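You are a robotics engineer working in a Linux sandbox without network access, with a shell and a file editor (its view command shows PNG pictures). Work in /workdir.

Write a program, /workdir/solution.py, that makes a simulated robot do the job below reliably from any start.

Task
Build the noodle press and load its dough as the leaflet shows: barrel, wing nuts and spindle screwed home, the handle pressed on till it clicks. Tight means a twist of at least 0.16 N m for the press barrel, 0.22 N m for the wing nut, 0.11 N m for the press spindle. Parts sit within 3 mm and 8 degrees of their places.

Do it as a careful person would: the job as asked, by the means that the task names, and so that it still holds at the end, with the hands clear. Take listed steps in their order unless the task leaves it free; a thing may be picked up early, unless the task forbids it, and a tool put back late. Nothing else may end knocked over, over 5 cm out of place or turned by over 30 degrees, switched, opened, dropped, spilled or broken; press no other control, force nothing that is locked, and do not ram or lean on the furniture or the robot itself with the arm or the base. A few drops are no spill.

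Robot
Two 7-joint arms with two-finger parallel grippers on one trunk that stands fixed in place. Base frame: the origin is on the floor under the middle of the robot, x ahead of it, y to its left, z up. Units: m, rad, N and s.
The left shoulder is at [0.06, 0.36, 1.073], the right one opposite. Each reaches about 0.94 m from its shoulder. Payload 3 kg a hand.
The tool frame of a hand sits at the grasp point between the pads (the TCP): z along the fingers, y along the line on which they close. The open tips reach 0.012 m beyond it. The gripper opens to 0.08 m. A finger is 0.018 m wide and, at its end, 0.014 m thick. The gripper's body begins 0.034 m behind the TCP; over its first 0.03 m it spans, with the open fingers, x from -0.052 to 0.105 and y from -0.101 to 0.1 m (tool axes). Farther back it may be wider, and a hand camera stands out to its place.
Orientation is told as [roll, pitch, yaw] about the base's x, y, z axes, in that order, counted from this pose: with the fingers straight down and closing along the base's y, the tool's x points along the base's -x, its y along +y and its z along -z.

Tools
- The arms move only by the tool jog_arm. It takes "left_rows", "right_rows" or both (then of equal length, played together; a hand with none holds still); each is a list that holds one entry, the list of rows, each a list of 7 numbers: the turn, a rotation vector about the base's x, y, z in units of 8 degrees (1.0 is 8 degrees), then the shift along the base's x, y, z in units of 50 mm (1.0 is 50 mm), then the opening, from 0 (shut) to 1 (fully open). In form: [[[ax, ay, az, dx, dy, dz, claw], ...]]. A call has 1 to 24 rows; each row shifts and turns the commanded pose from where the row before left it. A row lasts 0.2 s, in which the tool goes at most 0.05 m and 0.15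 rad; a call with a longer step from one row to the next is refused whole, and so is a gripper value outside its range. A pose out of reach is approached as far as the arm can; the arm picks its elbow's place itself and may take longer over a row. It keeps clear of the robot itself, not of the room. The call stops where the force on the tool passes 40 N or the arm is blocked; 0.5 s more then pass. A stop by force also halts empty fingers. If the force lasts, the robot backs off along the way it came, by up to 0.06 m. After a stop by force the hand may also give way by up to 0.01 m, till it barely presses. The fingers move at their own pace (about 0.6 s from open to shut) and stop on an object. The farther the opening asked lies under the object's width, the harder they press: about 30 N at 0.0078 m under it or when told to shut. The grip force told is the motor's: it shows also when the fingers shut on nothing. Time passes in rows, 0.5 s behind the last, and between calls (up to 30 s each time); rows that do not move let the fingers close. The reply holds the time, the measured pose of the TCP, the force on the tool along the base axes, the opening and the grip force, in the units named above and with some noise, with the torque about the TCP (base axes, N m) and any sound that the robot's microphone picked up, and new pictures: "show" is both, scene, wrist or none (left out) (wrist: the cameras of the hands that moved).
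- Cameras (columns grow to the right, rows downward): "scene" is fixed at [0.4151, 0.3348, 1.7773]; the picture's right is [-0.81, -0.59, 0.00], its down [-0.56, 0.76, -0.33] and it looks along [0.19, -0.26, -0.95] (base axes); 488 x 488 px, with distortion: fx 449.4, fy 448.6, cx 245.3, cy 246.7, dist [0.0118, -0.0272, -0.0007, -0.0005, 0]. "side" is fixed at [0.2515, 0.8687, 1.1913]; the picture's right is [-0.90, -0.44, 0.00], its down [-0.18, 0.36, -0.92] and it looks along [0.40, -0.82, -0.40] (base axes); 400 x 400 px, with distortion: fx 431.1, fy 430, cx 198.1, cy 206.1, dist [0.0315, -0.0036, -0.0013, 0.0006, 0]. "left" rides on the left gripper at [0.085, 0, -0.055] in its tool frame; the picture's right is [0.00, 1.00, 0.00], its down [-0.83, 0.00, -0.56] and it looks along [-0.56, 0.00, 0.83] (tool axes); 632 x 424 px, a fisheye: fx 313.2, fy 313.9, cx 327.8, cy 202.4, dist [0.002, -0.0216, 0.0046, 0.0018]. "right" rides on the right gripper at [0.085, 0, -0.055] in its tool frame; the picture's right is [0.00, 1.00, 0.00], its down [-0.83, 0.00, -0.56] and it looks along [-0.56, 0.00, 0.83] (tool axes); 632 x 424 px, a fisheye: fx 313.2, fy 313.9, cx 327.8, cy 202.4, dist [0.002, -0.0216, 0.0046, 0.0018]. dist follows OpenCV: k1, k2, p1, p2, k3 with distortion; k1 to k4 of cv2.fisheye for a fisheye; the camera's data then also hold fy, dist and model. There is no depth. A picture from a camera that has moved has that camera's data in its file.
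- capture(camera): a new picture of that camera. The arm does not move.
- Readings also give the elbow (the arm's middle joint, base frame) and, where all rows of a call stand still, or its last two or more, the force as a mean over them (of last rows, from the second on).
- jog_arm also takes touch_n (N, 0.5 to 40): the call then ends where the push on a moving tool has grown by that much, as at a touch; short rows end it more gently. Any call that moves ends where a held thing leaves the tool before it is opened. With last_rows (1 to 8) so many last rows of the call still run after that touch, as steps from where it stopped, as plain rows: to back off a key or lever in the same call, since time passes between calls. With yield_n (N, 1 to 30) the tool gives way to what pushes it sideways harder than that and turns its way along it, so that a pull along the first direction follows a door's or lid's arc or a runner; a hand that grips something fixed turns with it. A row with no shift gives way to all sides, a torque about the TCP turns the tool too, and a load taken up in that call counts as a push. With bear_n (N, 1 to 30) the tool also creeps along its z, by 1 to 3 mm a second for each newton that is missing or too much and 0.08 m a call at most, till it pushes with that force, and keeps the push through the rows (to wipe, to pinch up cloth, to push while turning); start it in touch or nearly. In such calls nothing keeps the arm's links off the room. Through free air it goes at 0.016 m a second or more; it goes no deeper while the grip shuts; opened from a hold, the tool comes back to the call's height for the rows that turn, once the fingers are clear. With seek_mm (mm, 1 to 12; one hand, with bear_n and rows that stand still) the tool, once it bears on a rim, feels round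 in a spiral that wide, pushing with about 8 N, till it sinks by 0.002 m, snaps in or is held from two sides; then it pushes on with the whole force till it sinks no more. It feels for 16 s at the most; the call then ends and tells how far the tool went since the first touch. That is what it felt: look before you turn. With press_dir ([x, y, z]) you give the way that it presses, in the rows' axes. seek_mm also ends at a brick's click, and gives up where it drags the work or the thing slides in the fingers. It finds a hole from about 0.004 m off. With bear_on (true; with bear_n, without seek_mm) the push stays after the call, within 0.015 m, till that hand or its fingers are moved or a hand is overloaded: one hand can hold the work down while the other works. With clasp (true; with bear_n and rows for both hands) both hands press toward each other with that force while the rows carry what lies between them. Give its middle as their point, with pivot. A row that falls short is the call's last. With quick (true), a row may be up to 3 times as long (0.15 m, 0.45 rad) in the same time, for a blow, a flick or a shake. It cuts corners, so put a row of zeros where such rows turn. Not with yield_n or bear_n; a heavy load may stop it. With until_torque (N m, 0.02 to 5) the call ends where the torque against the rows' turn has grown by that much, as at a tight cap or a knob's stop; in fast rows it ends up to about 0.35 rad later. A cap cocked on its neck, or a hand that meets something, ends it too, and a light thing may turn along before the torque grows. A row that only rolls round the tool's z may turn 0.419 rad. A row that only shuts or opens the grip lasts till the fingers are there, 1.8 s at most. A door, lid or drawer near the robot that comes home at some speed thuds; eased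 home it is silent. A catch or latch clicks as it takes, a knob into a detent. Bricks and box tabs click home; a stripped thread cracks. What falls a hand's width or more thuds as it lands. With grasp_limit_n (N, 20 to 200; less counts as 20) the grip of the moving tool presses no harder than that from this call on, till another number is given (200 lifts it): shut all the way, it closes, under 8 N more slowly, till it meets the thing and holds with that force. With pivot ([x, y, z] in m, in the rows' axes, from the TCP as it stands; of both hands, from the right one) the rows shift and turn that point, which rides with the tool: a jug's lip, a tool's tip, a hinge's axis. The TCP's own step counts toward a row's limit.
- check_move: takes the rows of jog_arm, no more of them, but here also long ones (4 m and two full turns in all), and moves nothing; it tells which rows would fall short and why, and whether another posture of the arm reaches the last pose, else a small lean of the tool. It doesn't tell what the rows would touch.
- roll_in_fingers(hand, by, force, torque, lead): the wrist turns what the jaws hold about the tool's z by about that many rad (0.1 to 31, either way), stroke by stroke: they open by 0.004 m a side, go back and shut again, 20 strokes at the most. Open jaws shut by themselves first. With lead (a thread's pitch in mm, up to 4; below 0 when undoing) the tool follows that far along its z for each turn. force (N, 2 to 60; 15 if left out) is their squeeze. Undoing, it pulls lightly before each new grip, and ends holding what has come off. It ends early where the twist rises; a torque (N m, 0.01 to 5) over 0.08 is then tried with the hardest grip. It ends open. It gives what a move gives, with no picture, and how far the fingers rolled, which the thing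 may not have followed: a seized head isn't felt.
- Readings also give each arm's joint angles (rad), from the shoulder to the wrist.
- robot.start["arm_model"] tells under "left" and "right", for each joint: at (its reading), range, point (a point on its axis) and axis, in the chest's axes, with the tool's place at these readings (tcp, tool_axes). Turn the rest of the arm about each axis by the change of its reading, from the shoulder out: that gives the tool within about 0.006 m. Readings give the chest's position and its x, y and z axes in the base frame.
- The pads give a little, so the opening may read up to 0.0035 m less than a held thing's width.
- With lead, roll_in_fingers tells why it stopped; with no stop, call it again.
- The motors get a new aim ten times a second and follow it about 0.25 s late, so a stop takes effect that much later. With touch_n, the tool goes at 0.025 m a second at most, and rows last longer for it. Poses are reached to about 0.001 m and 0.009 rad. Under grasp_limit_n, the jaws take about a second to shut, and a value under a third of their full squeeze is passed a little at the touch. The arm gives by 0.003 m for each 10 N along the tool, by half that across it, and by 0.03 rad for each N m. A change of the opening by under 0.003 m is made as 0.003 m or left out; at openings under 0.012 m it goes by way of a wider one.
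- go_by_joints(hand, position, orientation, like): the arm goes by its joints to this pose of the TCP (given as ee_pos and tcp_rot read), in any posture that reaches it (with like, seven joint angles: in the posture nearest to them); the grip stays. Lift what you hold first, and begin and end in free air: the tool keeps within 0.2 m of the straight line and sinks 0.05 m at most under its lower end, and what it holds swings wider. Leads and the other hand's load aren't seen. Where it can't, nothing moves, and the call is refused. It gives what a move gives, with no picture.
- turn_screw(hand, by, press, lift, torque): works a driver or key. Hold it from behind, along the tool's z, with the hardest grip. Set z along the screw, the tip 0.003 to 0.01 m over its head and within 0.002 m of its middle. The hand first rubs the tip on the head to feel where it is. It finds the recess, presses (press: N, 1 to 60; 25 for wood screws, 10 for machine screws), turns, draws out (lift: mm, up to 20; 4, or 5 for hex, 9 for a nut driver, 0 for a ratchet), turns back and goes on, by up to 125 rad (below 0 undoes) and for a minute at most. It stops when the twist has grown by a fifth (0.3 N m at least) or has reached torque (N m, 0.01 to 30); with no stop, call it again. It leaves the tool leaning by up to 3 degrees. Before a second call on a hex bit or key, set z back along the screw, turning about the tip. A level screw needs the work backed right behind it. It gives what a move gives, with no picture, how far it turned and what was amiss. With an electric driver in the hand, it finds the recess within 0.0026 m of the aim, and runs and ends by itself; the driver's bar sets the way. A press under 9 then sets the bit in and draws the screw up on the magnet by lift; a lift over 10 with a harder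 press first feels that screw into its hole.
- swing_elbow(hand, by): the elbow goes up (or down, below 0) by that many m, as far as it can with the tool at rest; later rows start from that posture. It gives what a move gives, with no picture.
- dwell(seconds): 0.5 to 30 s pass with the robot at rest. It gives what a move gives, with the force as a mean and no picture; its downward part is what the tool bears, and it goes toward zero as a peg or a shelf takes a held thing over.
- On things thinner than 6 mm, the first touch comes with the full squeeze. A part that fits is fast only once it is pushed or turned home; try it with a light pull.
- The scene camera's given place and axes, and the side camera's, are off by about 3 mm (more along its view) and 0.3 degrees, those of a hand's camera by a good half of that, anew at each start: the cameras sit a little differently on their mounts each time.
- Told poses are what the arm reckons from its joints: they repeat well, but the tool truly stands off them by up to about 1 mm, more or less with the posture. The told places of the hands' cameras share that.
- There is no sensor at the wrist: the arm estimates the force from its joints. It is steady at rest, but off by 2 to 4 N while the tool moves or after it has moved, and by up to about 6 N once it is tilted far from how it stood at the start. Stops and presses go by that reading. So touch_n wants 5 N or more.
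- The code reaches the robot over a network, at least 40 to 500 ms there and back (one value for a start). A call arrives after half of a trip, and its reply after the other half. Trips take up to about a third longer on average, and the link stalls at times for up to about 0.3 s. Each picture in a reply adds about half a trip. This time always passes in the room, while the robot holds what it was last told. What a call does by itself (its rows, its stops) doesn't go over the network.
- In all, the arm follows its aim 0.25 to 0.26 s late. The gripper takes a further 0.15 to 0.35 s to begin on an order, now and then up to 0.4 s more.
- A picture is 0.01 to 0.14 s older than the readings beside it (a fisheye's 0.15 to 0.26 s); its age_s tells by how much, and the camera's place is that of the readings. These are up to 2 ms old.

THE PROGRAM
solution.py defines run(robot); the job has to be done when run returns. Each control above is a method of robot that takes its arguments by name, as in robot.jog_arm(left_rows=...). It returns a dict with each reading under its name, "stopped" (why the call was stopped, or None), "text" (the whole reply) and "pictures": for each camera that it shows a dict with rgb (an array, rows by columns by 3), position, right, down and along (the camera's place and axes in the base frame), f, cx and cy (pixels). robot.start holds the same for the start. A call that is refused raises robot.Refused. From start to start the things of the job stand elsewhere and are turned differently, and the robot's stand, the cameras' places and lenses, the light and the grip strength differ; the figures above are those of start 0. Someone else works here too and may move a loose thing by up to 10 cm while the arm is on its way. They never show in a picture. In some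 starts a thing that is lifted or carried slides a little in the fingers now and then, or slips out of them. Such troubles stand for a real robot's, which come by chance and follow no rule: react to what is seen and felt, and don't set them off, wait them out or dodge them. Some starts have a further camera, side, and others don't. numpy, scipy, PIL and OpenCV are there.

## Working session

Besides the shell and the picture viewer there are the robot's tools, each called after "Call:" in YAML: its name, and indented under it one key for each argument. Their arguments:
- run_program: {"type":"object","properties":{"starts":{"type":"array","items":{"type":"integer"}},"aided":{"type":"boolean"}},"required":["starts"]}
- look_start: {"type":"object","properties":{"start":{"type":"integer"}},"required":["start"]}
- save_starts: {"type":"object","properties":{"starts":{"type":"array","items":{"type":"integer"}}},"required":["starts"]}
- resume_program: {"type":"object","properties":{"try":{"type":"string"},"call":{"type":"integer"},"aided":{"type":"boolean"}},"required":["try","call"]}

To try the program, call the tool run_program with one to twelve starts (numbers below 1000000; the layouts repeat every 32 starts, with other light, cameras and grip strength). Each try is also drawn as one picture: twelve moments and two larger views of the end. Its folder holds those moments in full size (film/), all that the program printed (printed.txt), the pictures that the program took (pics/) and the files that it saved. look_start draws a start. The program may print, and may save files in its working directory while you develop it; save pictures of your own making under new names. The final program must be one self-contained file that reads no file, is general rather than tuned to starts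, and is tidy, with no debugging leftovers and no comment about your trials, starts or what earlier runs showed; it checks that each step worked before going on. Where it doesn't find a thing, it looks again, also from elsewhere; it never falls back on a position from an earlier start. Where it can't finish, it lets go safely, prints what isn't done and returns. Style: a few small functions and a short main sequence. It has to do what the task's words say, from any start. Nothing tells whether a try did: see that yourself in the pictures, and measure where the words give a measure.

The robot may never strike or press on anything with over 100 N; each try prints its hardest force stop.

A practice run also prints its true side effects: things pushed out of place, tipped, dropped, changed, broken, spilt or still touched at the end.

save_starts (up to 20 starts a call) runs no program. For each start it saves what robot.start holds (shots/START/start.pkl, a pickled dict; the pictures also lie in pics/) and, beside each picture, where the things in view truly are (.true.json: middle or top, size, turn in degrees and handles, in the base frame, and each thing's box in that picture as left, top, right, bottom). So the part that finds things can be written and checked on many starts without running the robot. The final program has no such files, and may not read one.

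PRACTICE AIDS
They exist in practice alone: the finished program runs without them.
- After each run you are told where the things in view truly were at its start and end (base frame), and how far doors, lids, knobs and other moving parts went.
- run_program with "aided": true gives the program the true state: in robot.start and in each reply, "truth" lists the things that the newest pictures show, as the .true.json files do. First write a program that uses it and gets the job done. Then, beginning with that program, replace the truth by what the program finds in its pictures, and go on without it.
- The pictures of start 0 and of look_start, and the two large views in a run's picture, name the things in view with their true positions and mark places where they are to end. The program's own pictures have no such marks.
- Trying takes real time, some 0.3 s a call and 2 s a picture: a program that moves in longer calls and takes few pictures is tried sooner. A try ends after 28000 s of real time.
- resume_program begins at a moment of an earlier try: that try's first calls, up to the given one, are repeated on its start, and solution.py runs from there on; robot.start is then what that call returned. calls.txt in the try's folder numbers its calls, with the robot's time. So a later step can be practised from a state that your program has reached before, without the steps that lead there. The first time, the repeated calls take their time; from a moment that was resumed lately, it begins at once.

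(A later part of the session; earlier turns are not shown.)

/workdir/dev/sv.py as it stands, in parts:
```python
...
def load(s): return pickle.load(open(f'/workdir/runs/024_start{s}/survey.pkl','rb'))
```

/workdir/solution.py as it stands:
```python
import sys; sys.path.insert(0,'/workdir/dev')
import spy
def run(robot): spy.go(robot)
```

```bash
cd /workdir; for d in runs/00[3-9]* runs/01* runs/02[0-3]*; do echo "$d $(stat -c %y $d/solution.py | cut -c12-19) $(stat -c %y $d/printed.txt| cut -c12-19) $(stat -c %y $d| cut -c12-19) $(ls $d | tr '\n' ' ') firstpic $(ls $d/pics | head -1)"; done; cat dev/lab.py
```

```text
runs/003_start5 21:36:10 21:37:59 21:38:15 calls.txt film film.png pics printed.txt solution.py  firstpic 000_left.json
runs/004_start5 21:39:57 21:51:40 21:52:05 calls.txt film film.png pics printed.txt solution.py  firstpic 000_left.json
runs/005_start5 21:58:34 22:02:29 22:03:16 calls.txt film film.png log.pkl pics printed.txt solution.py  firstpic 000_left.json
runs/006_start4 22:10:03 22:11:09 22:11:48 calls.txt film film.png log.pkl pics printed.txt solution.py  firstpic 000_left.json
runs/006_start5 22:10:03 22:15:47 22:16:02 calls.txt film film.png log.pkl pics printed.txt solution.py  firstpic 000_left.json
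runs/007_start5 22:20:09 22:28:04 22:28:59 calls.txt film film.png log.pkl pics printed.txt solution.py  firstpic 000_left.json
runs/008_start5 22:31:53 22:39:32 22:41:00 calls.txt film film.png log.pkl pics printed.txt solution.py  firstpic 000_left.json
runs/009_start5 23:02:24 23:16:56 23:18:43 calls.txt film film.png log.pkl pics printed.txt solution.py  firstpic 135_left.json
runs/010_start5 23:28:48 23:43:02 23:43:34 calls.txt film film.png log.pkl pics printed.txt solution.py  firstpic 191_left.json
runs/011_start5 23:44:57 23:54:13 23:54:39 calls.txt film film.png log.pkl pics printed.txt solution.py  firstpic 318_right.json
runs/012_start5 23:56:09 00:02:16 00:02:35 calls.txt film film.png log.pkl pics printed.txt solution.py  firstpic 000_left.json
runs/013_start5 00:06:33 00:10:56 00:11:12 calls.txt film film.png log.pkl pics printed.txt solution.py  firstpic 000_left.json
runs/014_start5 00:12:39 00:34:15 00:36:09 calls.txt film film.png log.pkl pics printed.txt solution.py  firstpic 194_right.json
runs/015_start5 00:45:30 00:58:59 01:00:23 calls.txt film film.png log.pkl pics printed.txt solution.py  firstpic 367_left.json
runs/016_start5 01:02:36 01:10:46 01:12:15 calls.txt film film.png log.pkl pics printed.txt solution.py  firstpic 381_right.json
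runs/017_start5 01:15:03 01:24:09 01:25:37 calls.txt film film.png log.pkl pics printed.txt solution.py  firstpic 431_right.json
runs/018_start5 01:26:34 01:27:15 01:27:41 calls.txt film film.png log.pkl printed.txt solution.py  firstpic 
runs/019_start5 01:28:06 01:32:09 01:32:38 calls.txt film film.png log.pkl pics printed.txt solution.py  firstpic 192_left.json
runs/020_start5 01:34:13 01:56:13 01:58:11 calls.txt film film.png log.pkl pics printed.txt solution.py  firstpic 451_right.json
runs/021_start5 01:59:50 02:18:30 02:20:25 calls.txt film film.png log.pkl pics printed.txt solution.py  firstpic 381_right.json
runs/022_start5 02:23:12 02:57:53 02:59:22 calls.txt film film.png log.pkl pics printed.txt solution.py  firstpic 528_right.json
runs/023_start5 03:01:17 03:20:21 03:21:19 calls.txt film film.png log.pkl pics printed.txt solution.py  firstpic 647_right.json
import numpy as np, pickle, json
from scipy.spatial.transform import Rotation as Rot
R0=np.diag([-1.,1,-1])
def rot(rpy): return Rot.from_euler('xyz',rpy).as_matrix()@R0
def yawR(deg,pitch=0,roll=0): return rot(np.radians([roll,pitch,deg]))
class Lab:
    def __init__(s,robot): s.robot=robot; s.r=robot.start; s.n=0; s.log=[]
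    def call(s,f,**k):
        r=getattr(s.robot,f)(**k); s.n+=1
        if 'left_ee_pos' in r: s.r=r
        s.log.append((f,k,{a:b for a,b in r.items() if a!='pictures'})); pickle.dump(s.log,open('log.pkl','wb'))
        return r
    def truth(s,name,cam='scene'):
        r=s.call('capture',camera=cam); t=r['truth']; t=t['things'] if isinstance(t,dict) else t
        return [x for x in t if x['name']==name]
KNOWN=('time','left_','right_','chest','left joints','right joints')
def extra(r): return ' | '.join(l for l in r['text'].split('\n') if not l.startswith(KNOWN))
class Arm:
    def __init__(s,lab,name):
        s.lab,s.name=lab,name; s.claw=min(1,s.get('gripper_width')/0.08); s.sync()
    def sync(s): s.cp,s.cR=s.p,s.R
    def get(s,k): return s.lab.r[s.name+'_'+k]
    @property
    def p(s): return np.array(s.get('ee_pos'))
    @property
    def R(s): return rot(s.get('tcp_rot'))
    def say(s,tag=''):
        print('#%d %s t=%.1f %s p=%s r=%s F=%s T=%s w=%.4f g=%.1f q7=%.2f %s'%(s.lab.n,tag,s.lab.r['time'],s.name,s.get('ee_pos'),s.get('tcp_rot'),s.get('force'),s.get('wrist_torque'),s.get('gripper_width'),s.get('grip_force'),s.get('joint angles')[6],extra(s.lab.r)))
    def rows(s,rows,**k):
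        return s.lab.call('jog_arm',**{s.name+'_rows':[[[float(x) for x in r] for r in rows]]},**k)
    def go(s,p=None,R=None,v=0.04,w_=0.13,rest=1,tag=None,**k):
        p=s.cp if p is None else np.asarray(p,float); R=s.cR if R is None else R
        d=p-s.cp; w=Rot.from_matrix(R@s.cR.T).as_rotvec()
        n=int(max(1,np.ceil(np.linalg.norm(d)/v),np.ceil(np.linalg.norm(w)/w_)))
        rows=[[*(w/n/np.radians(8)),*(d/n/0.05),s.claw]]*n+[[0]*6+[s.claw]]*rest
        s.cp,s.cR=p,R
        for i in range(0,len(rows),24):
            r=s.rows(rows[i:i+24],**k)
            if r['stopped']: s.sync(); break
        if tag or r['stopped'] or np.linalg.norm(s.p-p)>0.003 or extra(r): s.say(tag or 'go %s'%np.round(p,4))
        return r
    def by(s,d,**k): return s.go(s.cp+np.asarray(d),**k)
    def grip(s,w,tag='grip',**k):
        s.claw=w/0.08; s.rows([[0]*6+[s.claw]]*3,**k)
        if tag: s.say(tag)
    def shot(s,cam=None): return s.lab.call('capture',camera=cam or s.name)['pictures'][cam or s.name]
    def view(s,t,el,az,d,**k):
        R=rot([0,np.radians(el-56),np.radians(az)]); along=R@np.array([-0.56,0,0.83])
        s.go(np.array(t)-along*d-R@np.array([0.085,0,-0.055]),R,rest=3,**k)ls: cannot access 'runs/018_start5/pics': No such file or directory
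```

```bash
cd /workdir
cat > dev/tl.py <<'E'
import pickle,sys,numpy as np
C=pickle.load(open(sys.argv[1]+'/calls.pkl','rb')); a,b=int(sys.argv[2]),int(sys.argv[3])
t=0
for n,f,ch,k,r in C:
    dt=r.get('time',t)-t; t=r.get('time',t)
    if a<=n<=b:
        h='left' if 'left_rows' in k or k.get('hand')=='left' or k.get('camera')=='left' else 'right'
        rows=k.get(h+'_rows',[[]])[0]
        print(n,'%.1f'%dt,f[:4],ch[0],h[0],len(rows),{x:y for x,y in k.items() if x not in('left_rows','right_rows','hand','position','orientation','like','camera')} or '',np.round(np.array(r[h+'_ee_pos'])*1000,1).tolist(),np.round(np.degrees(r[h+'_tcp_rot']),1).tolist(),'w%.4f g%.1f'%(r[h+'_gripper_width'],r[h+'_grip_force']),'Fz',r[h+'_force'][2],'Tz',r[h+'_wrist_torque'][2],'STOP' if r['stopped'] else '')
E
python3 dev/tl.py runs/025_start1 1 60; python3 dev/tl.py runs/025_start1 116 216
```

```text
1 0.9 jog_ grip l 1  [556.4, 199.7, 1008.1] [0.0, 0.0, 0.0] w0.0799 g0.1 Fz 0.0 Tz -0.01 
2 1.0 jog_ grip r 1  [459.6, -258.1, 987.1] [0.0, 0.1, 0.0] w0.0799 g0.2 Fz 0.0 Tz 0.0 
3 2.6 go_b travel l 0  [420.9, 409.6, 1050.4] [0.2, -0.1, -0.1] w0.0799 g0.1 Fz -0.5 Tz -0.01 
4 1.2 jog_ cruise r 2  [459.0, -258.3, 998.7] [0.0, 0.1, 0.0] w0.0799 g0.1 Fz -0.5 Tz 0.03 
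5 1.4 go_b travel r 0  [419.4, -329.7, 1049.9] [0.0, 0.1, 0.1] w0.0799 g0.1 Fz -0.6 Tz -0.04 
6 3.3 go_b travel l 0  [700.0, 300.2, 1059.9] [0.2, -0.1, -0.2] w0.0799 g0.0 Fz 0.4 Tz 0.08 Traceback (most recent call last):
  File "/workdir/dev/tl.py", line 9, in <module>
    print(n,'%.1f'%dt,f[:4],ch[0],h[0],len(rows),{x:y for x,y in k.items() if x not in('left_rows','right_rows','hand','position','orientation','like','camera')} or '',np.round(np.array(r[h+'_ee_pos'])*1000,1).tolist(),np.round(np.degrees(r[h+'_tcp_rot']),1).tolist(),'w%.4f g%.1f'%(r[h+'_gripper_width'],r[h+'_grip_force']),'Fz',r[h+'_force'][2],'Tz',r[h+'_wrist_torque'][2],'STOP' if r['stopped'] else '')
                                                                                                                                                                                          ~^^^^^^^^^^^^^
KeyError: 'left_ee_pos'
Traceback (most recent call last):
  File "/workdir/dev/tl.py", line 9, in <module>
    print(n,'%.1f'%dt,f[:4],ch[0],h[0],len(rows),{x:y for x,y in k.items() if x not in('left_rows','right_rows','hand','position','orientation','like','camera')} or '',np.round(np.array(r[h+'_ee_pos'])*1000,1).tolist(),np.round(np.degrees(r[h+'_tcp_rot']),1).tolist(),'w%.4f g%.1f'%(r[h+'_gripper_width'],r[h+'_grip_force']),'Fz',r[h+'_force'][2],'Tz',r[h+'_wrist_torque'][2],'STOP' if r['stopped'] else '')
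                                                                                                                                                                                          ~^^^^^^^^^^^^^
KeyError: 'left_ee_pos'
```

View /workdir/runs/025_start0/film.png

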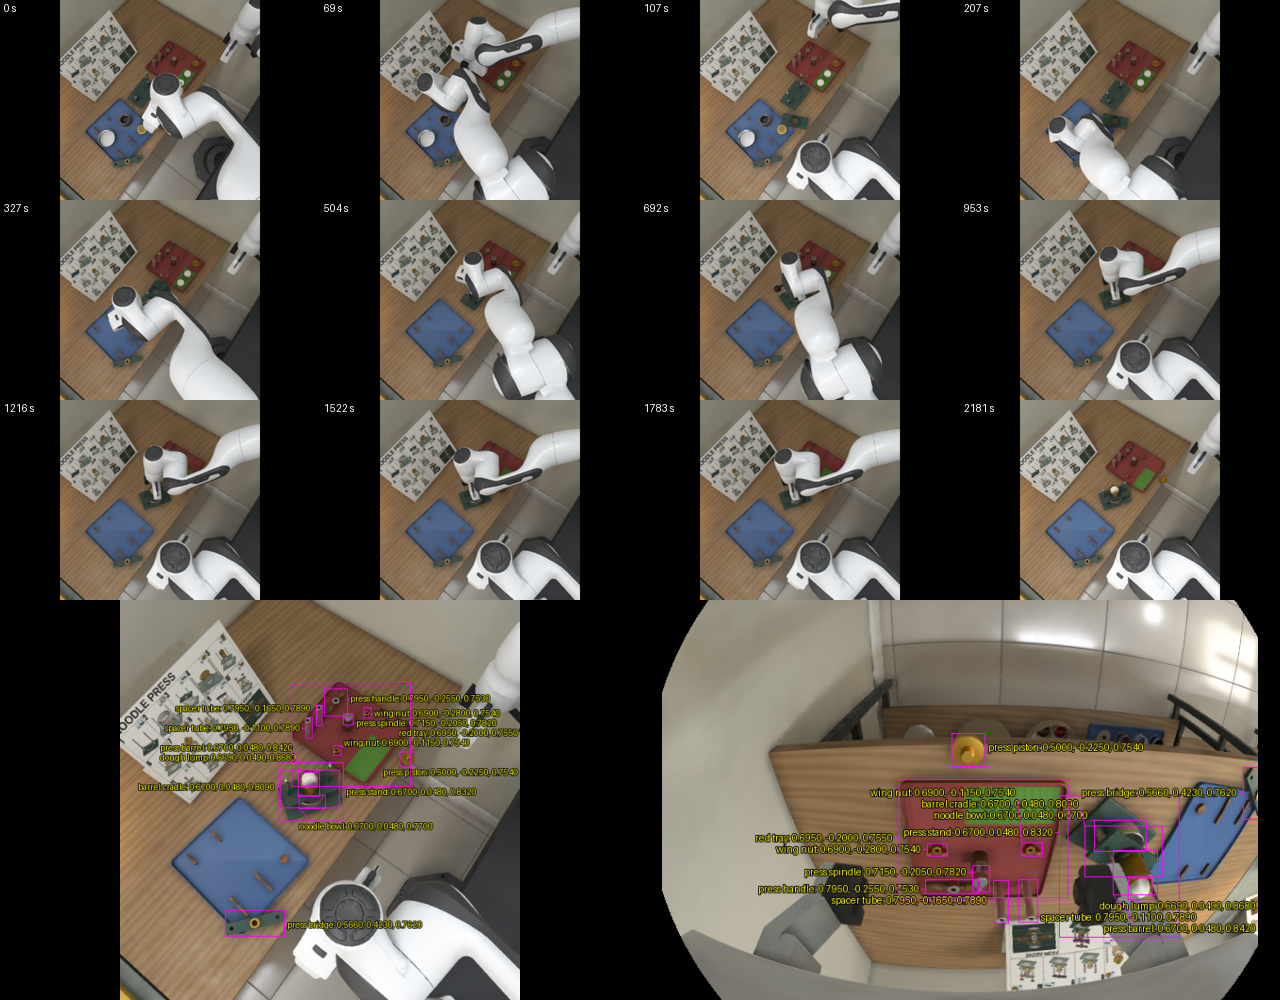

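```bash
cd /workdir; sed -i "s/^    if a<=n<=b:/    if a<=n<=b and f=='capture': print(n,'%.1f'%dt,'capture')\n    elif a<=n<=b:/" dev/tl.py; python3 dev/tl.py runs/025_start1 1 62 | cut -c1-90; python3 dev/tl.py runs/025_start1 116 216 | cut -c1-150
```

```text
1 0.9 jog_ grip l 1  [556.4, 199.7, 1008.1] [0.0, 0.0, 0.0] w0.0799 g0.1 Fz 0.0 Tz -0.01 
2 1.0 jog_ grip r 1  [459.6, -258.1, 987.1] [0.0, 0.1, 0.0] w0.0799 g0.2 Fz 0.0 Tz 0.0 
3 2.6 go_b travel l 0  [420.9, 409.6, 1050.4] [0.2, -0.1, -0.1] w0.0799 g0.1 Fz -0.5 Tz -0
4 1.2 jog_ cruise r 2  [459.0, -258.3, 998.7] [0.0, 0.1, 0.0] w0.0799 g0.1 Fz -0.5 Tz 0.03
5 1.4 go_b travel r 0  [419.4, -329.7, 1049.9] [0.0, 0.1, 0.1] w0.0799 g0.1 Fz -0.6 Tz -0.
6 3.3 go_b travel l 0  [700.0, 300.2, 1059.9] [0.2, -0.1, -0.2] w0.0799 g0.0 Fz 0.4 Tz 0.0
7 0.0 capture
8 2.6 go_b travel l 0  [549.8, 299.7, 1059.9] [0.2, -0.1, -0.2] w0.0799 g0.0 Fz 1.3 Tz 0.1
9 0.0 capture
10 2.4 go_b travel l 0  [399.4, 299.7, 1059.8] [-0.1, 0.0, 0.0] w0.0799 g0.1 Fz 0.6 Tz 0.1
11 0.0 capture
12 3.1 go_b travel r 0  [699.9, -219.7, 1060.4] [0.0, 0.1, 0.1] w0.0799 g0.0 Fz 1.4 Tz 0.0
13 0.0 capture
14 2.4 go_b travel r 0  [549.8, -220.4, 1059.9] [0.1, -0.1, 0.0] w0.0799 g0.1 Fz -0.4 Tz 0
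15 0.0 capture
16 2.1 go_b travel r 0  [399.5, -219.8, 1059.7] [0.0, -0.1, 0.0] w0.0799 g0.0 Fz -0.3 Tz -
17 0.0 capture
18 19.8 go_b travel l 0  [633.2, 4.5, 1019.6] [0.0, -0.2, 60.0] w0.0799 g0.1 Fz 0.6 Tz -0.
19 0.0 capture
20 2.9 go_b travel l 0  [603.3, 56.9, 998.5] [0.1, -0.1, -0.1] w0.0799 g0.0 Fz 0.4 Tz 0.11
21 1.3 jog_ cruise l 3  [602.8, 57.4, 990.5] [0.1, -0.1, 0.0] w0.0799 g0.0 Fz 1.4 Tz 0.03 
22 0.0 capture
23 1.6 jog_ cruise l 2  [602.6, 57.3, 998.8] [-0.2, 0.3, 0.0] w0.0799 g0.2 Fz -0.7 Tz 0.14
24 2.7 go_b travel l 0  [632.8, 109.2, 1019.6] [0.0, -0.1, -59.9] w0.0799 g0.1 Fz 0.1 Tz 0
25 0.0 capture
26 2.9 go_b travel l 0  [688.3, 111.2, 998.6] [0.0, -0.1, -115.0] w0.0799 g0.1 Fz 0.7 Tz 0
27 1.4 jog_ cruise l 3  [688.5, 111.4, 990.4] [0.0, 0.0, -115.0] w0.0799 g0.0 Fz 1.0 Tz 0.
28 0.0 capture
29 1.9 jog_ cruise l 2  [688.1, 111.5, 997.8] [0.0, 0.0, -115.0] w0.0799 g0.2 Fz -0.2 Tz 0
30 3.0 go_b travel l 0  [419.4, 410.0, 1049.6] [0.3, -0.1, 0.1] w0.0799 g0.1 Fz 0.0 Tz 0.1
31 3.4 go_b travel r 0  [630.8, 111.0, 1020.3] [0.1, -0.2, -59.7] w0.0799 g0.0 Fz 0.2 Tz 0
32 0.0 capture
33 2.8 go_b travel r 0  [600.9, 58.9, 998.4] [0.2, -0.1, -0.2] w0.0799 g0.0 Fz 1.0 Tz 0.15
34 1.4 jog_ cruise r 3  [601.2, 58.1, 990.1] [0.0, 0.4, 0.2] w0.0799 g0.1 Fz 0.6 Tz 0.15 
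35 0.0 capture
36 1.7 jog_ cruise r 2  [601.2, 58.2, 998.5] [0.0, 0.4, 0.2] w0.0799 g0.0 Fz -0.8 Tz 0.12 
37 2.4 go_b travel r 0  [631.1, 6.4, 1019.8] [0.1, 0.2, 59.9] w0.0799 g0.1 Fz 0.5 Tz 0.02 
38 0.0 capture
39 2.8 go_b travel r 0  [686.3, 4.2, 998.2] [-0.2, 0.0, 115.2] w0.0799 g0.0 Fz 0.3 Tz 0.0 
40 1.5 jog_ cruise r 3  [686.3, 4.2, 990.4] [0.3, 0.1, 115.1] w0.0799 g0.0 Fz 1.8 Tz 0.07 
41 0.0 capture
42 1.8 jog_ grip l 1  [419.6, 409.9, 1049.7] [0.3, 0.0, 0.0] w0.0799 g0.1 Fz 0.4 Tz 0.19 
43 1.0 jog_ grip r 1  [686.2, 4.2, 990.5] [0.3, 0.1, 115.1] w0.0799 g0.1 Fz 1.8 Tz 0.08 
44 1.2 jog_ cruise r 2  [686.0, 4.0, 999.0] [0.3, 0.1, 115.0] w0.0799 g0.1 Fz -0.6 Tz 0.04
45 3.1 go_b travel r 0  [419.4, -330.4, 1050.1] [-0.1, -0.3, 0.0] w0.0799 g0.0 Fz 0.6 Tz 0
46 2.5 go_b travel l 0  [700.1, 299.7, 1059.6] [0.0, 0.1, 0.0] w0.0799 g0.0 Fz 1.2 Tz -0.0
47 0.0 capture
48 3.2 go_b travel l 0  [549.6, 299.9, 1060.2] [-0.1, 0.0, 0.1] w0.0799 g0.0 Fz -0.7 Tz 0.
49 0.0 capture
50 2.2 go_b travel l 0  [399.7, 299.4, 1059.5] [-0.1, -0.1, 0.1] w0.0799 g0.0 Fz 0.3 Tz 0.
51 0.0 capture
52 3.1 go_b travel r 0  [700.2, -219.9, 1059.5] [0.0, 0.0, 0.0] w0.0799 g0.0 Fz 0.6 Tz 0.1
53 0.0 capture
54 2.3 go_b travel r 0  [549.3, -220.1, 1059.5] [0.0, -0.1, 0.0] w0.0799 g0.0 Fz 0.5 Tz -0
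55 0.0 capture
56 2.2 go_b travel r 0  [399.9, -220.2, 1060.5] [0.0, -0.2, 0.0] w0.0799 g0.0 Fz -1.0 Tz -
57 0.0 capture
58 16.9 jog_ grip l 1  [400.4, 299.9, 1059.5] [-0.1, 0.0, 0.1] w0.0242 g0.2 Fz 0.2 Tz 0.08
59 2.9 go_b travel l 0  [578.4, 376.3, 999.4] [0.0, 0.1, -29.9] w0.0242 g0.1 Fz -0.3 Tz 0.
60 2.6 jog_ cruise l 9  [577.6, 377.7, 861.3] [0.0, 0.1, -29.9] w0.0242 g0.0 Fz 1.5 Tz -0.
61 0.0 capture
62 2.6 jog_ cruise l 5  [579.2, 375.4, 807.6] [0.0, 0.1, -29.9] w0.0242 g0.0 Fz 1.0 Tz 0.2
116 0.0 capture
117 1.9 jog_ grip l 1  [660.7, 59.3, 957.7] [0.0, 0.3, -96.0] w0.0660 g0.0 Fz 0.3 Tz 0.06 
118 1.6 jog_ cruise l 3  [660.7, 58.8, 998.9] [0.0, 0.3, -96.0] w0.0660 g0.1 Fz -0.5 Tz 0.07 
119 2.4 go_b travel l 0  [507.3, 245.3, 999.0] [0.1, -0.2, -24.8] w0.0660 g0.0 Fz 0.1 Tz 0.05 
120 2.8 jog_ cruise l 10  [508.5, 244.9, 853.3] [0.0, 0.2, -25.0] w0.0660 g0.0 Fz 1.3 Tz -0.02 
121 0.0 capture
122 2.4 jog_ cruise l 5  [508.4, 245.0, 799.0] [0.0, 0.2, -25.0] w0.0660 g0.2 Fz 1.5 Tz 0.23 
123 0.0 capture
124 2.3 jog_ settle l 4  [508.7, 245.1, 782.4] [0.0, 0.2, -25.0] w0.0660 g0.1 Fz 1.6 Tz 0.08 
125 3.0 jog_ pick l 11 {'touch_n': 6} [508.7, 244.9, 765.3] [0.0, 0.1, -25.0] w0.0660 g0.1 Fz 2.8 Tz 0.15 
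126 1.9 jog_ grip l 1  [509.2, 244.8, 765.6] [0.0, 0.1, -25.0] w0.0509 g32.8 Fz 3.7 Tz 0.13 
127 1.4 jog_ close l 3  [509.1, 244.8, 765.6] [0.0, 0.1, -25.0] w0.0509 g33.2 Fz 3.7 Tz 0.13 
128 2.2 jog_ pick l 7  [508.4, 245.3, 809.7] [-0.1, 0.1, -25.1] w0.0509 g32.8 Fz -2.6 Tz 0.11 
129 2.7 jog_ cruise l 8  [508.4, 245.1, 998.6] [-0.1, -0.1, -25.1] w0.0509 g33.1 Fz -1.0 Tz 0.08 
130 2.3 go_b travel l 0  [661.6, 57.9, 998.4] [0.2, 0.1, -35.8] w0.0509 g33.3 Fz -0.1 Tz 0.01 
131 1.7 jog_ cruise l 5  [661.5, 58.5, 957.4] [-0.2, 0.2, -36.3] w0.0509 g33.3 Fz 0.8 Tz 0.06 
132 3.4 jog_ insert l 13  [660.9, 58.5, 852.1] [-0.1, -0.1, -35.9] w0.0509 g33.4 Fz 1.4 Tz 0.1 
133 0.0 capture
134 2.2 jog_ settle l 4  [661.6, 57.8, 838.9] [0.2, 0.3, -35.9] w0.0509 g32.5 Fz -0.1 Tz 0.09 
135 2.5 jog_ lower l 7 {'touch_n': 6} [662.1, 57.8, 831.5] [0.0, 0.1, -35.9] w0.0509 g32.7 Fz 1.3 Tz 0.1 STOP
136 1.4 jog_ grip l 1  [662.1, 57.9, 831.5] [0.0, 0.1, -35.9] w0.0660 g0.1 Fz 0.3 Tz 0.01 
137 1.2 jog_ release l 2  [662.1, 57.8, 831.5] [0.0, 0.1, -35.9] w0.0660 g0.0 Fz 0.2 Tz 0.01 
138 2.9 jog_ release l 11  [661.7, 58.0, 958.4] [0.0, 0.1, -35.9] w0.0660 g0.1 Fz -0.5 Tz 0.1 
139 0.0 capture
140 2.0 jog_ grip l 1  [661.6, 58.0, 958.2] [0.0, 0.1, -35.9] w0.0691 g0.1 Fz -0.6 Tz 0.11 
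141 1.5 jog_ cruise l 3  [661.5, 58.0, 998.5] [0.0, 0.1, -35.9] w0.0691 g0.1 Fz -0.6 Tz 0.07 
142 2.6 go_b travel l 0  [603.5, 278.7, 998.8] [0.0, -0.3, -20.2] w0.0691 g0.1 Fz -0.9 Tz 0.09 
143 3.1 jog_ cruise l 8  [602.1, 279.8, 890.8] [0.2, 0.1, -19.8] w0.0691 g0.0 Fz -0.2 Tz 0.09 
144 0.0 capture
145 2.5 jog_ cruise l 5  [603.7, 279.6, 835.6] [0.2, 0.1, -19.8] w0.0691 g0.1 Fz 1.6 Tz 0.21 
146 0.0 capture
147 2.5 jog_ settle l 4  [604.5, 279.4, 819.3] [-0.5, 0.2, -20.3] w0.0691 g0.1 Fz 1.1 Tz 0.04 
148 1.4 jog_ settle l 3  [604.2, 279.4, 819.3] [-0.2, -0.1, -19.8] w0.0691 g0.1 Fz 1.5 Tz 0.07 
149 1.4 jog_ settle l 3  [603.7, 280.2, 819.3] [-0.2, -0.1, -19.8] w0.0691 g0.1 Fz 1.2 Tz 0.03 
150 1.4 jog_ settle l 3  [604.3, 279.3, 818.2] [0.2, 0.3, -20.3] w0.0691 g0.0 Fz 1.0 Tz 0.04 
151 2.8 jog_ pick l 10 {'touch_n': 6} [604.5, 279.2, 801.2] [0.2, 0.3, -20.3] w0.0691 g0.0 Fz 1.3 Tz 0.11 
152 1.7 jog_ grip l 1  [604.2, 279.2, 801.3] [0.5, 0.0, -20.3] w0.0564 g32.5 Fz 1.0 Tz 0.09 
153 1.4 jog_ close l 3  [604.2, 279.1, 801.3] [0.5, 0.0, -20.3] w0.0564 g33.1 Fz 1.1 Tz 0.11 
154 2.1 jog_ pick l 7  [603.6, 280.0, 846.6] [0.5, 0.0, -20.3] w0.0564 g33.0 Fz -3.9 Tz 0.09 
155 2.3 jog_ cruise l 7  [603.6, 279.8, 1016.4] [0.5, 0.0, -20.3] w0.0564 g33.0 Fz -2.5 Tz 0.06 
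156 2.6 go_b travel l 0  [661.7, 58.6, 1016.6] [0.6, 0.1, -28.0] w0.0564 g32.7 Fz -2.1 Tz 0.12 
157 2.7 jog_ cruise l 6  [660.7, 58.1, 955.9] [0.3, -0.2, -28.0] w0.0564 g32.9 Fz -1.6 Tz 0.11 
158 2.6 jog_ insert l 9  [661.8, 57.9, 893.1] [0.6, 0.2, -28.0] w0.0564 g33.0 Fz 0.4 Tz 0.17 
159 0.0 capture
160 2.1 jog_ settle l 4  [661.4, 58.3, 881.1] [0.6, 0.2, -28.0] w0.0564 g33.3 Fz -0.2 Tz 0.2 
161 2.2 jog_ lower l 7 {'touch_n': 6} [661.4, 58.5, 874.4] [0.6, 0.2, -28.0] w0.0564 g33.3 Fz -1.1 Tz 0.1 STOP
162 2.8 jog_ screw l 10 {'until_torque': 0.55} [661.2, 58.4, 873.9] [0.7, 0.1, -104.2] w0.0564 g32.7 Fz 1.3 Tz 0.12 
163 1.4 jog_ grip l 1  [660.8, 58.4, 872.7] [0.6, 0.1, -104.1] w0.0665 g0.1 Fz 1.0 Tz 0.11 
164 1.6 jog_ screw l 4  [661.2, 58.9, 873.3] [0.4, 0.1, -27.5] w0.0665 g0.0 Fz -0.3 Tz 0.09 
165 1.2 jog_ screw l 2  [661.2, 58.7, 873.6] [0.4, 0.1, -28.4] w0.0665 g0.1 Fz -0.4 Tz 0.12 
166 1.9 jog_ grip l 1  [661.1, 58.5, 873.6] [0.5, 0.1, -28.4] w0.0562 g32.8 Fz -0.5 Tz 0.12 
167 3.6 jog_ screw l 10 {'until_torque': 0.55} [660.8, 58.8, 873.2] [0.2, 0.0, -104.2] w0.0562 g33.0 Fz 0.4 Tz 0.11 
168 1.9 jog_ grip l 1  [660.9, 58.8, 873.3] [0.2, 0.0, -104.2] w0.0662 g0.1 Fz 0.1 Tz 0.14 
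169 1.6 jog_ screw l 4  [661.7, 58.7, 874.0] [0.0, 0.1, -27.2] w0.0662 g0.1 Fz -0.3 Tz 0.06 
170 1.2 jog_ screw l 2  [660.3, 57.7, 872.7] [0.0, 0.2, -28.6] w0.0662 g0.1 Fz 0.9 Tz 0.08 
171 1.9 jog_ grip l 1  [660.2, 57.6, 872.8] [0.1, 0.0, -28.6] w0.0562 g33.0 Fz -0.4 Tz 0.07 
172 3.9 jog_ screw l 10 {'until_torque': 0.55} [661.0, 58.9, 872.5] [0.0, 0.0, -103.9] w0.0562 g33.1 Fz -1.5 Tz 0.12 
173 2.1 jog_ grip l 1  [661.4, 58.8, 873.0] [0.0, 0.0, -103.9] w0.0662 g0.0 Fz 1.2 Tz 0.14 
174 1.7 jog_ screw l 4  [660.8, 58.2, 873.3] [0.1, -0.2, -27.9] w0.0662 g0.0 Fz -0.4 Tz 0.13 
175 1.1 jog_ screw l 2  [661.3, 59.6, 872.4] [0.1, -0.2, -28.3] w0.0662 g0.1 Fz -0.5 Tz 0.19 
176 1.9 jog_ grip l 1  [661.3, 59.6, 872.4] [0.1, -0.2, -28.3] w0.0564 g33.0 Fz -0.5 Tz 0.18 
177 3.5 jog_ screw l 10 {'until_torque': 0.55} [661.4, 58.8, 871.9] [0.1, 0.3, -103.9] w0.0564 g32.9 Fz -1.1 Tz -0.02 
178 2.2 jog_ grip l 1  [661.5, 58.6, 872.8] [0.1, 0.3, -103.9] w0.0662 g0.1 Fz 0.3 Tz 0.02 
179 1.7 jog_ screw l 4  [661.9, 58.6, 872.6] [0.0, 0.3, -27.9] w0.0662 g0.1 Fz 0.4 Tz 0.15 
180 1.2 jog_ screw l 2  [661.1, 58.1, 872.6] [0.0, 0.2, -28.2] w0.0662 g0.0 Fz 0.2 Tz 0.14 
181 1.8 jog_ grip l 1  [661.0, 58.1, 872.6] [0.3, 0.0, -28.2] w0.0559 g32.3 Fz 0.0 Tz 0.22 
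182 2.8 jog_ screw l 10 {'until_torque': 0.55} [661.1, 58.4, 872.0] [0.2, 0.1, -104.2] w0.0559 g32.9 Fz 4.2 Tz 0.16 
183 1.2 jog_ grip l 1  [660.7, 58.4, 870.8] [0.0, -0.2, -104.3] w0.0660 g0.1 Fz -0.3 Tz 0.13 
184 1.6 jog_ screw l 4  [660.2, 58.2, 870.9] [0.1, -0.1, -27.8] w0.0660 g0.0 Fz -0.5 Tz 0.03 
185 1.2 jog_ screw l 2  [661.3, 58.8, 871.9] [0.1, -0.2, -27.9] w0.0660 g0.1 Fz -1.9 Tz -0.02 
186 1.9 jog_ grip l 1  [661.2, 58.7, 872.0] [0.1, -0.2, -28.3] w0.0564 g32.7 Fz -1.2 Tz -0.01 
187 2.8 jog_ screw l 10 {'until_torque': 0.55} [661.5, 58.8, 871.4] [0.2, 0.1, -104.1] w0.0564 g32.8 Fz 0.9 Tz 0.12 
188 1.4 jog_ grip l 1  [661.6, 58.8, 871.5] [0.2, 0.0, -104.1] w0.0665 g0.1 Fz 0.8 Tz 0.14 
189 1.6 jog_ screw l 4  [661.3, 59.9, 871.1] [-0.2, -0.2, -27.4] w0.0665 g0.0 Fz 0.8 Tz 0.11 
190 1.2 jog_ screw l 2  [661.1, 57.7, 871.1] [0.1, 0.3, -28.4] w0.0665 g0.1 Fz 0.5 Tz 0.08 
191 1.9 jog_ grip l 1  [661.2, 57.8, 871.2] [0.1, 0.3, -28.4] w0.0557 g32.8 Fz 0.5 Tz 0.07 
192 2.8 jog_ screw l 10 {'until_torque': 0.55} [660.6, 58.5, 870.8] [-0.1, 0.2, -104.3] w0.0557 g33.3 Fz 0.1 Tz 0.19 
193 1.4 jog_ grip l 1  [660.6, 58.5, 870.8] [-0.1, 0.2, -104.3] w0.0655 g0.1 Fz 0.1 Tz 0.21 
194 1.6 jog_ screw l 4  [661.2, 58.7, 871.9] [0.0, -0.1, -27.7] w0.0655 g0.0 Fz -0.5 Tz 0.03 
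195 1.2 jog_ screw l 2  [661.3, 58.8, 870.1] [0.1, 0.0, -28.2] w0.0655 g0.1 Fz 1.2 Tz 0.09 
196 1.4 jog_ grip l 1  [660.4, 58.6, 870.1] [0.2, 0.3, -28.2] w0.0566 g32.7 Fz 0.4 Tz 0.13 
197 4.6 jog_ screw l 19 {'until_torque': 0.45} [660.8, 58.8, 869.6] [0.0, 0.4, -104.0] w0.0566 g32.9 Fz 0.8 Tz 0.17 
198 1.6 jog_ screw l 4  [660.8, 58.8, 869.6] [0.0, 0.4, -103.9] w0.0566 g33.2 Fz 0.9 Tz 0.17 
199 1.6 jog_ grip l 1  [660.7, 58.8, 869.6] [0.0, 0.4, -103.9] w0.0667 g0.2 Fz 0.7 Tz 0.14 
200 1.6 jog_ screw l 4  [660.4, 59.1, 869.8] [0.2, 0.0, -28.1] w0.0667 g0.0 Fz 0.8 Tz 0.11 
201 1.1 jog_ screw l 2  [661.8, 58.5, 870.2] [-0.1, 0.1, -28.2] w0.0667 g0.0 Fz 1.0 Tz 0.04 
202 2.0 jog_ grip l 1  [661.7, 58.5, 870.3] [0.0, 0.1, -28.2] w0.0552 g33.1 Fz 1.1 Tz 0.02 
203 5.7 jog_ screw l 19 {'until_torque': 0.45} [661.0, 58.4, 869.8] [0.0, 0.1, -103.9] w0.0552 g33.3 Fz -1.2 Tz 0.11 
204 1.6 jog_ screw l 4  [661.1, 58.4, 870.1] [0.0, 0.2, -103.9] w0.0552 g32.8 Fz -1.0 Tz 0.11 
205 2.3 jog_ grip l 1  [661.4, 58.3, 870.3] [0.0, 0.2, -103.9] w0.0662 g0.0 Fz 0.7 Tz 0.24 
206 1.6 jog_ screw l 4  [661.8, 57.3, 870.8] [-0.3, 0.3, -27.9] w0.0662 g0.0 Fz -0.1 Tz 0.01 
207 1.3 jog_ screw l 2  [660.4, 59.2, 869.2] [0.2, 0.1, -28.3] w0.0662 g0.0 Fz 0.4 Tz 0.13 
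208 1.9 jog_ grip l 1  [660.5, 59.2, 869.2] [0.2, 0.1, -28.3] w0.0566 g33.2 Fz 0.4 Tz 0.09 
209 4.9 jog_ screw l 19 {'until_torque': 0.45} [660.8, 59.7, 868.9] [0.4, 0.2, -103.4] w0.0566 g33.1 Fz 0.6 Tz 0.16 STOP
210 1.6 jog_ screw l 4  [660.8, 59.8, 868.9] [0.4, 0.2, -103.4] w0.0566 g32.8 Fz 0.6 Tz 0.13 
211 1.4 jog_ grip l 1  [660.8, 59.8, 868.9] [0.4, 0.2, -103.4] w0.0667 g0.1 Fz 0.6 Tz 0.18 
212 1.6 jog_ screw l 4  [660.5, 60.2, 869.1] [0.1, 0.2, -27.7] w0.0667 g0.0 Fz -0.8 Tz 0.05 
213 1.3 jog_ screw l 2  [661.5, 58.7, 868.8] [0.1, 0.2, -28.2] w0.0667 g0.1 Fz 0.3 Tz -0.06 
214 1.7 jog_ grip l 1  [661.2, 58.5, 868.9] [0.4, 0.0, -28.1] w0.0552 g33.2 Fz 0.3 Tz 0.06 
215 1.1 jog_ screw l 19 {'until_torque': 0.45} [661.5, 58.5, 869.0] [0.2, 0.1, -29.4] w0.0552 g32.7 Fz 0.5 Tz 0.26 STOP
216 1.6 jog_ screw l 4  [661.5, 58.5, 869.0] [0.2, 0.1, -29.4] w0.0552 g33.0 Fz 0.6 Tz 0.23 
```

```bash
cd /workdir; python3 dev/tl.py runs/025_start0 461 498 | cut -c1-150;  python3 dev/tl.py runs/025_start0 523 540 | cut -c1-150; python3 dev/tl.py runs/025_start1 329 343 | cut -c1-150;  python3 dev/tl.py runs/025_start1 357 372 | cut -c1-150
```

```text
461 1.8 jog_ settle r 4  [599.8, -191.5, 783.1] [0.0, -0.1, 30.1] w0.0559 g0.1 Fz 1.1 Tz 0.08 
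462 2.9 jog_ pick r 11 {'touch_n': 6} [599.1, -191.8, 765.3] [0.0, 0.0, 30.1] w0.0559 g0.0 Fz 0.7 Tz -0.05 
463 1.2 jog_ grip r 1  [599.2, -191.8, 765.4] [0.0, -0.1, 30.1] w0.0403 g1.4 Fz 0.7 Tz -0.05 
464 0.7 jog_ close r 8  [599.2, -191.8, 765.4] [0.0, 0.0, 30.1] w0.0401 g0.9 Fz 0.7 Tz -0.05 STOP
465 2.1 jog_ pick r 7  [599.2, -191.9, 810.3] [0.0, -0.1, 30.1] w0.0401 g1.5 Fz -1.2 Tz 0.03 
466 2.5 jog_ cruise r 8  [598.7, -192.1, 998.3] [0.0, -0.1, 30.1] w0.0401 g1.4 Fz -1.4 Tz 0.03 
467 2.1 go_b travel r 0  [675.2, 36.3, 998.1] [0.2, 0.1, 46.5] w0.0401 g1.1 Fz -1.0 Tz 0.08 
468 1.7 jog_ cruise r 5  [675.5, 34.9, 956.5] [-0.4, -0.3, 46.5] w0.0401 g0.9 Fz -0.3 Tz 0.01 
469 2.0 jog_ insert r 7  [675.3, 35.8, 909.3] [0.0, 0.0, 46.9] w0.0401 g1.0 Fz 0.3 Tz 0.0 
470 0.0 capture
471 1.9 jog_ settle r 5  [674.6, 34.8, 901.8] [-0.6, 10.2, 46.4] w0.0401 g0.4 Fz -0.8 Tz -0.03 
472 1.2 jog_ settle r 3  [674.4, 34.8, 900.5] [-0.6, 10.2, 45.9] w0.0401 g0.9 Fz -1.1 Tz 0.17 
473 1.3 jog_ settle r 3  [675.3, 35.4, 901.7] [-0.6, 10.2, 46.4] w0.0401 g0.7 Fz -0.9 Tz 0.14 
474 1.3 jog_ settle r 3  [674.5, 35.2, 901.5] [-1.1, 10.3, 46.3] w0.0401 g0.8 Fz -0.5 Tz 0.06 
475 2.4 jog_ lower r 9 {'touch_n': 6} [674.3, 35.1, 886.7] [-1.1, 10.3, 46.3] w0.0401 g0.2 Fz -0.2 Tz -0.02 
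476 1.2 jog_ grip r 1  [674.3, 35.1, 886.6] [-1.1, 10.3, 45.8] w0.0559 g0.1 Fz 0.1 Tz -0.01 
477 1.1 jog_ release r 2  [674.4, 35.1, 886.7] [-1.1, 10.3, 45.8] w0.0559 g0.0 Fz 0.1 Tz -0.01 
478 2.0 jog_ release r 7  [674.5, 35.1, 958.3] [-1.1, 10.3, 45.8] w0.0559 g0.1 Fz -0.2 Tz -0.04 
479 0.0 capture
480 1.0 jog_ grip r 1  [674.5, 35.2, 958.3] [-1.1, 10.3, 45.8] w0.0559 g0.0 Fz -0.2 Tz -0.03 
481 1.6 jog_ cruise r 3  [674.3, 35.0, 998.6] [-1.1, 10.3, 45.8] w0.0559 g0.0 Fz -0.4 Tz 0.06 
482 2.4 go_b travel r 0  [600.0, -116.0, 998.9] [0.0, 0.1, 34.9] w0.0559 g0.0 Fz -0.6 Tz 0.08 
483 2.6 jog_ cruise r 10  [599.7, -116.2, 854.8] [0.1, -0.2, 34.9] w0.0559 g0.0 Fz 0.0 Tz 0.03 
484 0.0 capture
485 2.0 jog_ cruise r 5  [599.5, -116.6, 800.1] [0.1, -0.2, 34.9] w0.0559 g0.1 Fz -0.8 Tz 0.02 
486 0.0 capture
487 1.8 jog_ settle r 4  [599.4, -116.6, 782.2] [0.1, 0.4, 35.4] w0.0559 g0.1 Fz -0.2 Tz -0.01 
488 1.3 jog_ settle r 3  [600.2, -117.0, 783.2] [-0.3, 0.0, 35.0] w0.0559 g0.0 Fz 0.2 Tz 0.08 
489 1.2 jog_ settle r 3  [599.5, -116.2, 783.4] [-0.3, 0.0, 35.0] w0.0559 g0.0 Fz 0.6 Tz 0.03 
490 1.3 jog_ settle r 3  [599.6, -116.3, 783.4] [0.2, 0.0, 35.0] w0.0559 g0.1 Fz 0.4 Tz 0.06 
491 2.8 jog_ pick r 11 {'touch_n': 6} [599.4, -116.4, 765.1] [0.2, 0.0, 35.0] w0.0559 g0.0 Fz 0.1 Tz 0.13 
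492 1.0 jog_ grip r 1  [599.4, -116.4, 765.1] [0.2, 0.0, 35.0] w0.0405 g1.4 Fz 0.1 Tz 0.13 
493 2.3 jog_ close r 8  [599.4, -116.4, 765.1] [0.2, 0.0, 35.0] w0.0403 g1.5 Fz 0.2 Tz 0.13 
494 2.0 jog_ pick r 7  [599.1, -116.7, 809.5] [0.2, 0.0, 35.0] w0.0403 g0.6 Fz -0.7 Tz -0.05 
495 1.2 jog_ grip r 1  [599.1, -116.7, 809.4] [0.2, 0.0, 35.0] w0.0562 g0.0 Fz -0.3 Tz -0.05 
496 1.1 jog_ release r 2  [599.1, -116.6, 809.4] [0.2, 0.0, 35.0] w0.0562 g0.1 Fz -0.3 Tz -0.05 
497 1.2 jog_ release r 3  [599.1, -116.6, 809.4] [0.2, 0.0, 35.0] w0.0562 g0.0 Fz -0.3 Tz -0.05 
498 1.3 jog_ grip l 1  [419.7, 409.7, 1050.3] [0.0, 0.2, 0.0] w0.0796 g0.0 Fz -0.2 Tz 0.17 
523 1.2 jog_ settle r 3  [599.3, -116.2, 783.0] [0.3, -0.1, 35.1] w0.0560 g0.0 Fz 1.7 Tz 0.2 
524 2.9 jog_ pick r 11 {'touch_n': 6} [599.4, -116.3, 765.0] [0.3, -0.1, 35.1] w0.0560 g0.1 Fz 1.3 Tz 0.05 
525 1.2 jog_ grip r 1  [599.3, -116.3, 765.0] [0.3, -0.1, 35.1] w0.0405 g1.1 Fz 1.3 Tz 0.05 
526 2.3 jog_ close r 8  [599.4, -116.3, 765.0] [0.3, -0.1, 35.1] w0.0403 g0.9 Fz 1.3 Tz 0.05 
527 2.0 jog_ pick r 7  [599.0, -116.4, 810.1] [0.3, -0.1, 35.1] w0.0403 g1.0 Fz -1.1 Tz 0.0 
528 2.5 jog_ cruise r 8  [598.7, -116.4, 998.8] [0.3, -0.1, 35.1] w0.0403 g0.7 Fz 0.1 Tz 0.08 
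529 2.0 go_b travel r 0  [675.4, 36.7, 998.9] [0.1, -0.1, 46.5] w0.0403 g0.6 Fz 0.0 Tz 0.12 
530 1.6 jog_ cruise r 5  [675.9, 36.0, 955.3] [0.6, -0.2, 46.5] w0.0403 g0.7 Fz 0.4 Tz 0.05 
531 2.1 jog_ insert r 7  [676.3, 36.2, 908.9] [0.1, -0.1, 46.5] w0.0403 g1.6 Fz 0.1 Tz 0.06 
532 0.0 capture
533 1.9 jog_ settle r 5  [675.0, 35.9, 901.0] [-0.6, 10.3, 46.3] w0.0403 g0.9 Fz 0.1 Tz -0.12 
534 1.2 jog_ settle r 3  [674.7, 35.2, 901.2] [-0.7, 9.8, 46.3] w0.0403 g1.3 Fz 0.2 Tz 0.04 
535 1.3 jog_ settle r 3  [674.8, 35.2, 901.0] [-0.6, 10.4, 45.8] w0.0403 g0.9 Fz 0.3 Tz 0.11 
536 1.2 jog_ settle r 3  [674.8, 35.1, 900.9] [-0.7, 9.9, 46.3] w0.0403 g1.0 Fz -0.7 Tz 0.08 
537 2.3 jog_ lower r 8 {'touch_n': 6} [675.2, 35.6, 887.3] [-0.7, 9.9, 46.3] w0.0403 g1.1 Fz 0.1 Tz 0.13 
538 1.0 jog_ grip r 1  [675.6, 34.9, 887.1] [-0.7, 9.9, 46.3] w0.0562 g0.0 Fz -0.6 Tz 0.06 
539 1.0 jog_ release r 2  [675.7, 34.8, 887.1] [-0.7, 9.9, 46.3] w0.0562 g0.2 Fz -0.5 Tz 0.06 
540 2.1 jog_ release r 7  [675.4, 34.9, 958.8] [-0.7, 9.9, 46.3] w0.0562 g0.2 Fz -0.9 Tz -0.07 
329 2.4 jog_ settle r 4  [500.6, -191.9, 783.2] [0.1, 0.0, 30.0] w0.0559 g0.0 Fz 1.8 Tz -0.01 
330 2.9 jog_ pick r 11 {'touch_n': 6} [500.6, -192.1, 765.1] [0.1, 0.0, 30.0] w0.0559 g0.1 Fz 0.8 Tz -0.01 
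331 1.7 jog_ grip r 1  [500.6, -192.0, 765.2] [0.1, 0.0, 30.0] w0.0391 g1.4 Fz 0.9 Tz 0.0 STOP
332 2.3 jog_ close r 8  [500.6, -192.0, 765.2] [0.1, 0.0, 30.0] w0.0391 g1.4 Fz 1.0 Tz 0.0 
333 2.2 jog_ pick r 7  [500.6, -191.8, 810.0] [0.1, 0.0, 30.0] w0.0391 g1.4 Fz -0.2 Tz 0.02 
334 2.8 jog_ cruise r 8  [500.2, -192.1, 999.1] [0.1, 0.0, 30.0] w0.0391 g0.8 Fz -1.1 Tz -0.05 
335 2.8 go_b travel r 0  [661.4, 58.0, 998.9] [0.1, 0.0, 63.9] w0.0391 g1.2 Fz 0.6 Tz 0.01 
336 1.9 jog_ cruise r 5  [662.0, 56.8, 955.6] [0.1, -0.1, 63.9] w0.0391 g1.1 Fz 1.2 Tz 0.07 
337 2.2 jog_ insert r 7  [662.5, 58.0, 909.2] [0.1, 0.0, 64.3] w0.0391 g2.0 Fz 0.8 Tz -0.03 
338 0.0 capture
339 2.4 jog_ settle r 5  [660.8, 57.5, 900.1] [-0.4, 9.0, 63.8] w0.0391 g1.3 Fz 0.0 Tz -0.04 
340 1.4 jog_ settle r 3  [661.2, 56.8, 900.9] [-0.4, 9.0, 63.7] w0.0391 g1.5 Fz -0.5 Tz -0.06 
341 2.7 jog_ lower r 9 {'touch_n': 6} [661.6, 56.9, 886.0] [-0.4, 9.0, 63.8] w0.0389 g0.2 Fz 1.1 Tz 0.01 
342 1.4 jog_ grip r 1  [661.8, 56.8, 886.2] [-0.1, 9.4, 63.8] w0.0559 g0.1 Fz 0.9 Tz 0.03 
343 1.2 jog_ release r 2  [661.8, 56.8, 886.2] [-0.1, 9.4, 63.8] w0.0559 g0.0 Fz 0.9 Tz 0.01 
357 3.0 jog_ pick r 11 {'touch_n': 6} [501.0, -117.2, 765.5] [0.0, -0.1, 39.9] w0.0559 g0.1 Fz 0.2 Tz 0.13 
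358 1.7 jog_ grip r 1  [501.1, -117.2, 765.5] [0.1, 0.4, 39.9] w0.0396 g2.5 Fz -0.5 Tz 0.13 STOP
359 2.4 jog_ close r 8  [501.1, -117.1, 765.5] [0.1, 0.4, 39.9] w0.0394 g1.3 Fz -0.4 Tz 0.11 
360 2.2 jog_ pick r 7  [500.8, -117.3, 810.2] [0.1, 0.4, 39.9] w0.0394 g1.4 Fz -0.1 Tz 0.02 
361 2.5 jog_ cruise r 8  [500.8, -117.9, 998.6] [0.1, 0.4, 39.9] w0.0394 g1.1 Fz -0.6 Tz 0.08 
362 2.6 go_b travel r 0  [661.4, 57.5, 998.3] [0.2, 0.6, 63.8] w0.0394 g1.1 Fz -0.3 Tz -0.06 
363 1.9 jog_ cruise r 5  [662.3, 58.1, 956.1] [-0.1, 0.2, 63.8] w0.0394 g1.2 Fz -0.8 Tz 0.03 
364 2.1 jog_ insert r 7  [661.5, 57.7, 909.7] [-0.1, 0.2, 64.3] w0.0394 g1.4 Fz 0.3 Tz 0.05 
365 0.0 capture
366 2.3 jog_ settle r 5  [661.5, 56.4, 900.3] [0.0, 9.8, 63.7] w0.0394 g0.8 Fz -0.9 Tz 0.07 
367 1.4 jog_ settle r 3  [660.1, 57.1, 900.4] [0.0, 9.8, 63.7] w0.0394 g1.3 Fz -1.1 Tz 0.05 
368 1.4 jog_ settle r 3  [660.0, 57.0, 900.3] [-0.3, 9.4, 63.7] w0.0394 g1.3 Fz -0.7 Tz 0.04 
369 1.4 jog_ settle r 3  [661.0, 56.3, 900.5] [-0.3, 9.4, 63.7] w0.0394 g1.6 Fz -1.6 Tz 0.04 
370 2.7 jog_ lower r 9 {'touch_n': 6} [660.6, 56.8, 886.2] [-0.3, 9.4, 63.7] w0.0394 g1.1 Fz 0.1 Tz 0.03 
371 1.4 jog_ grip r 1  [660.7, 56.8, 886.2] [-0.3, 9.4, 63.7] w0.0564 g0.0 Fz 0.1 Tz 0.01 
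372 1.2 jog_ release r 2  [660.7, 56.8, 886.1] [-0.3, 9.4, 63.7] w0.0564 g0.1 Fz 0.1 Tz 0.01 
```

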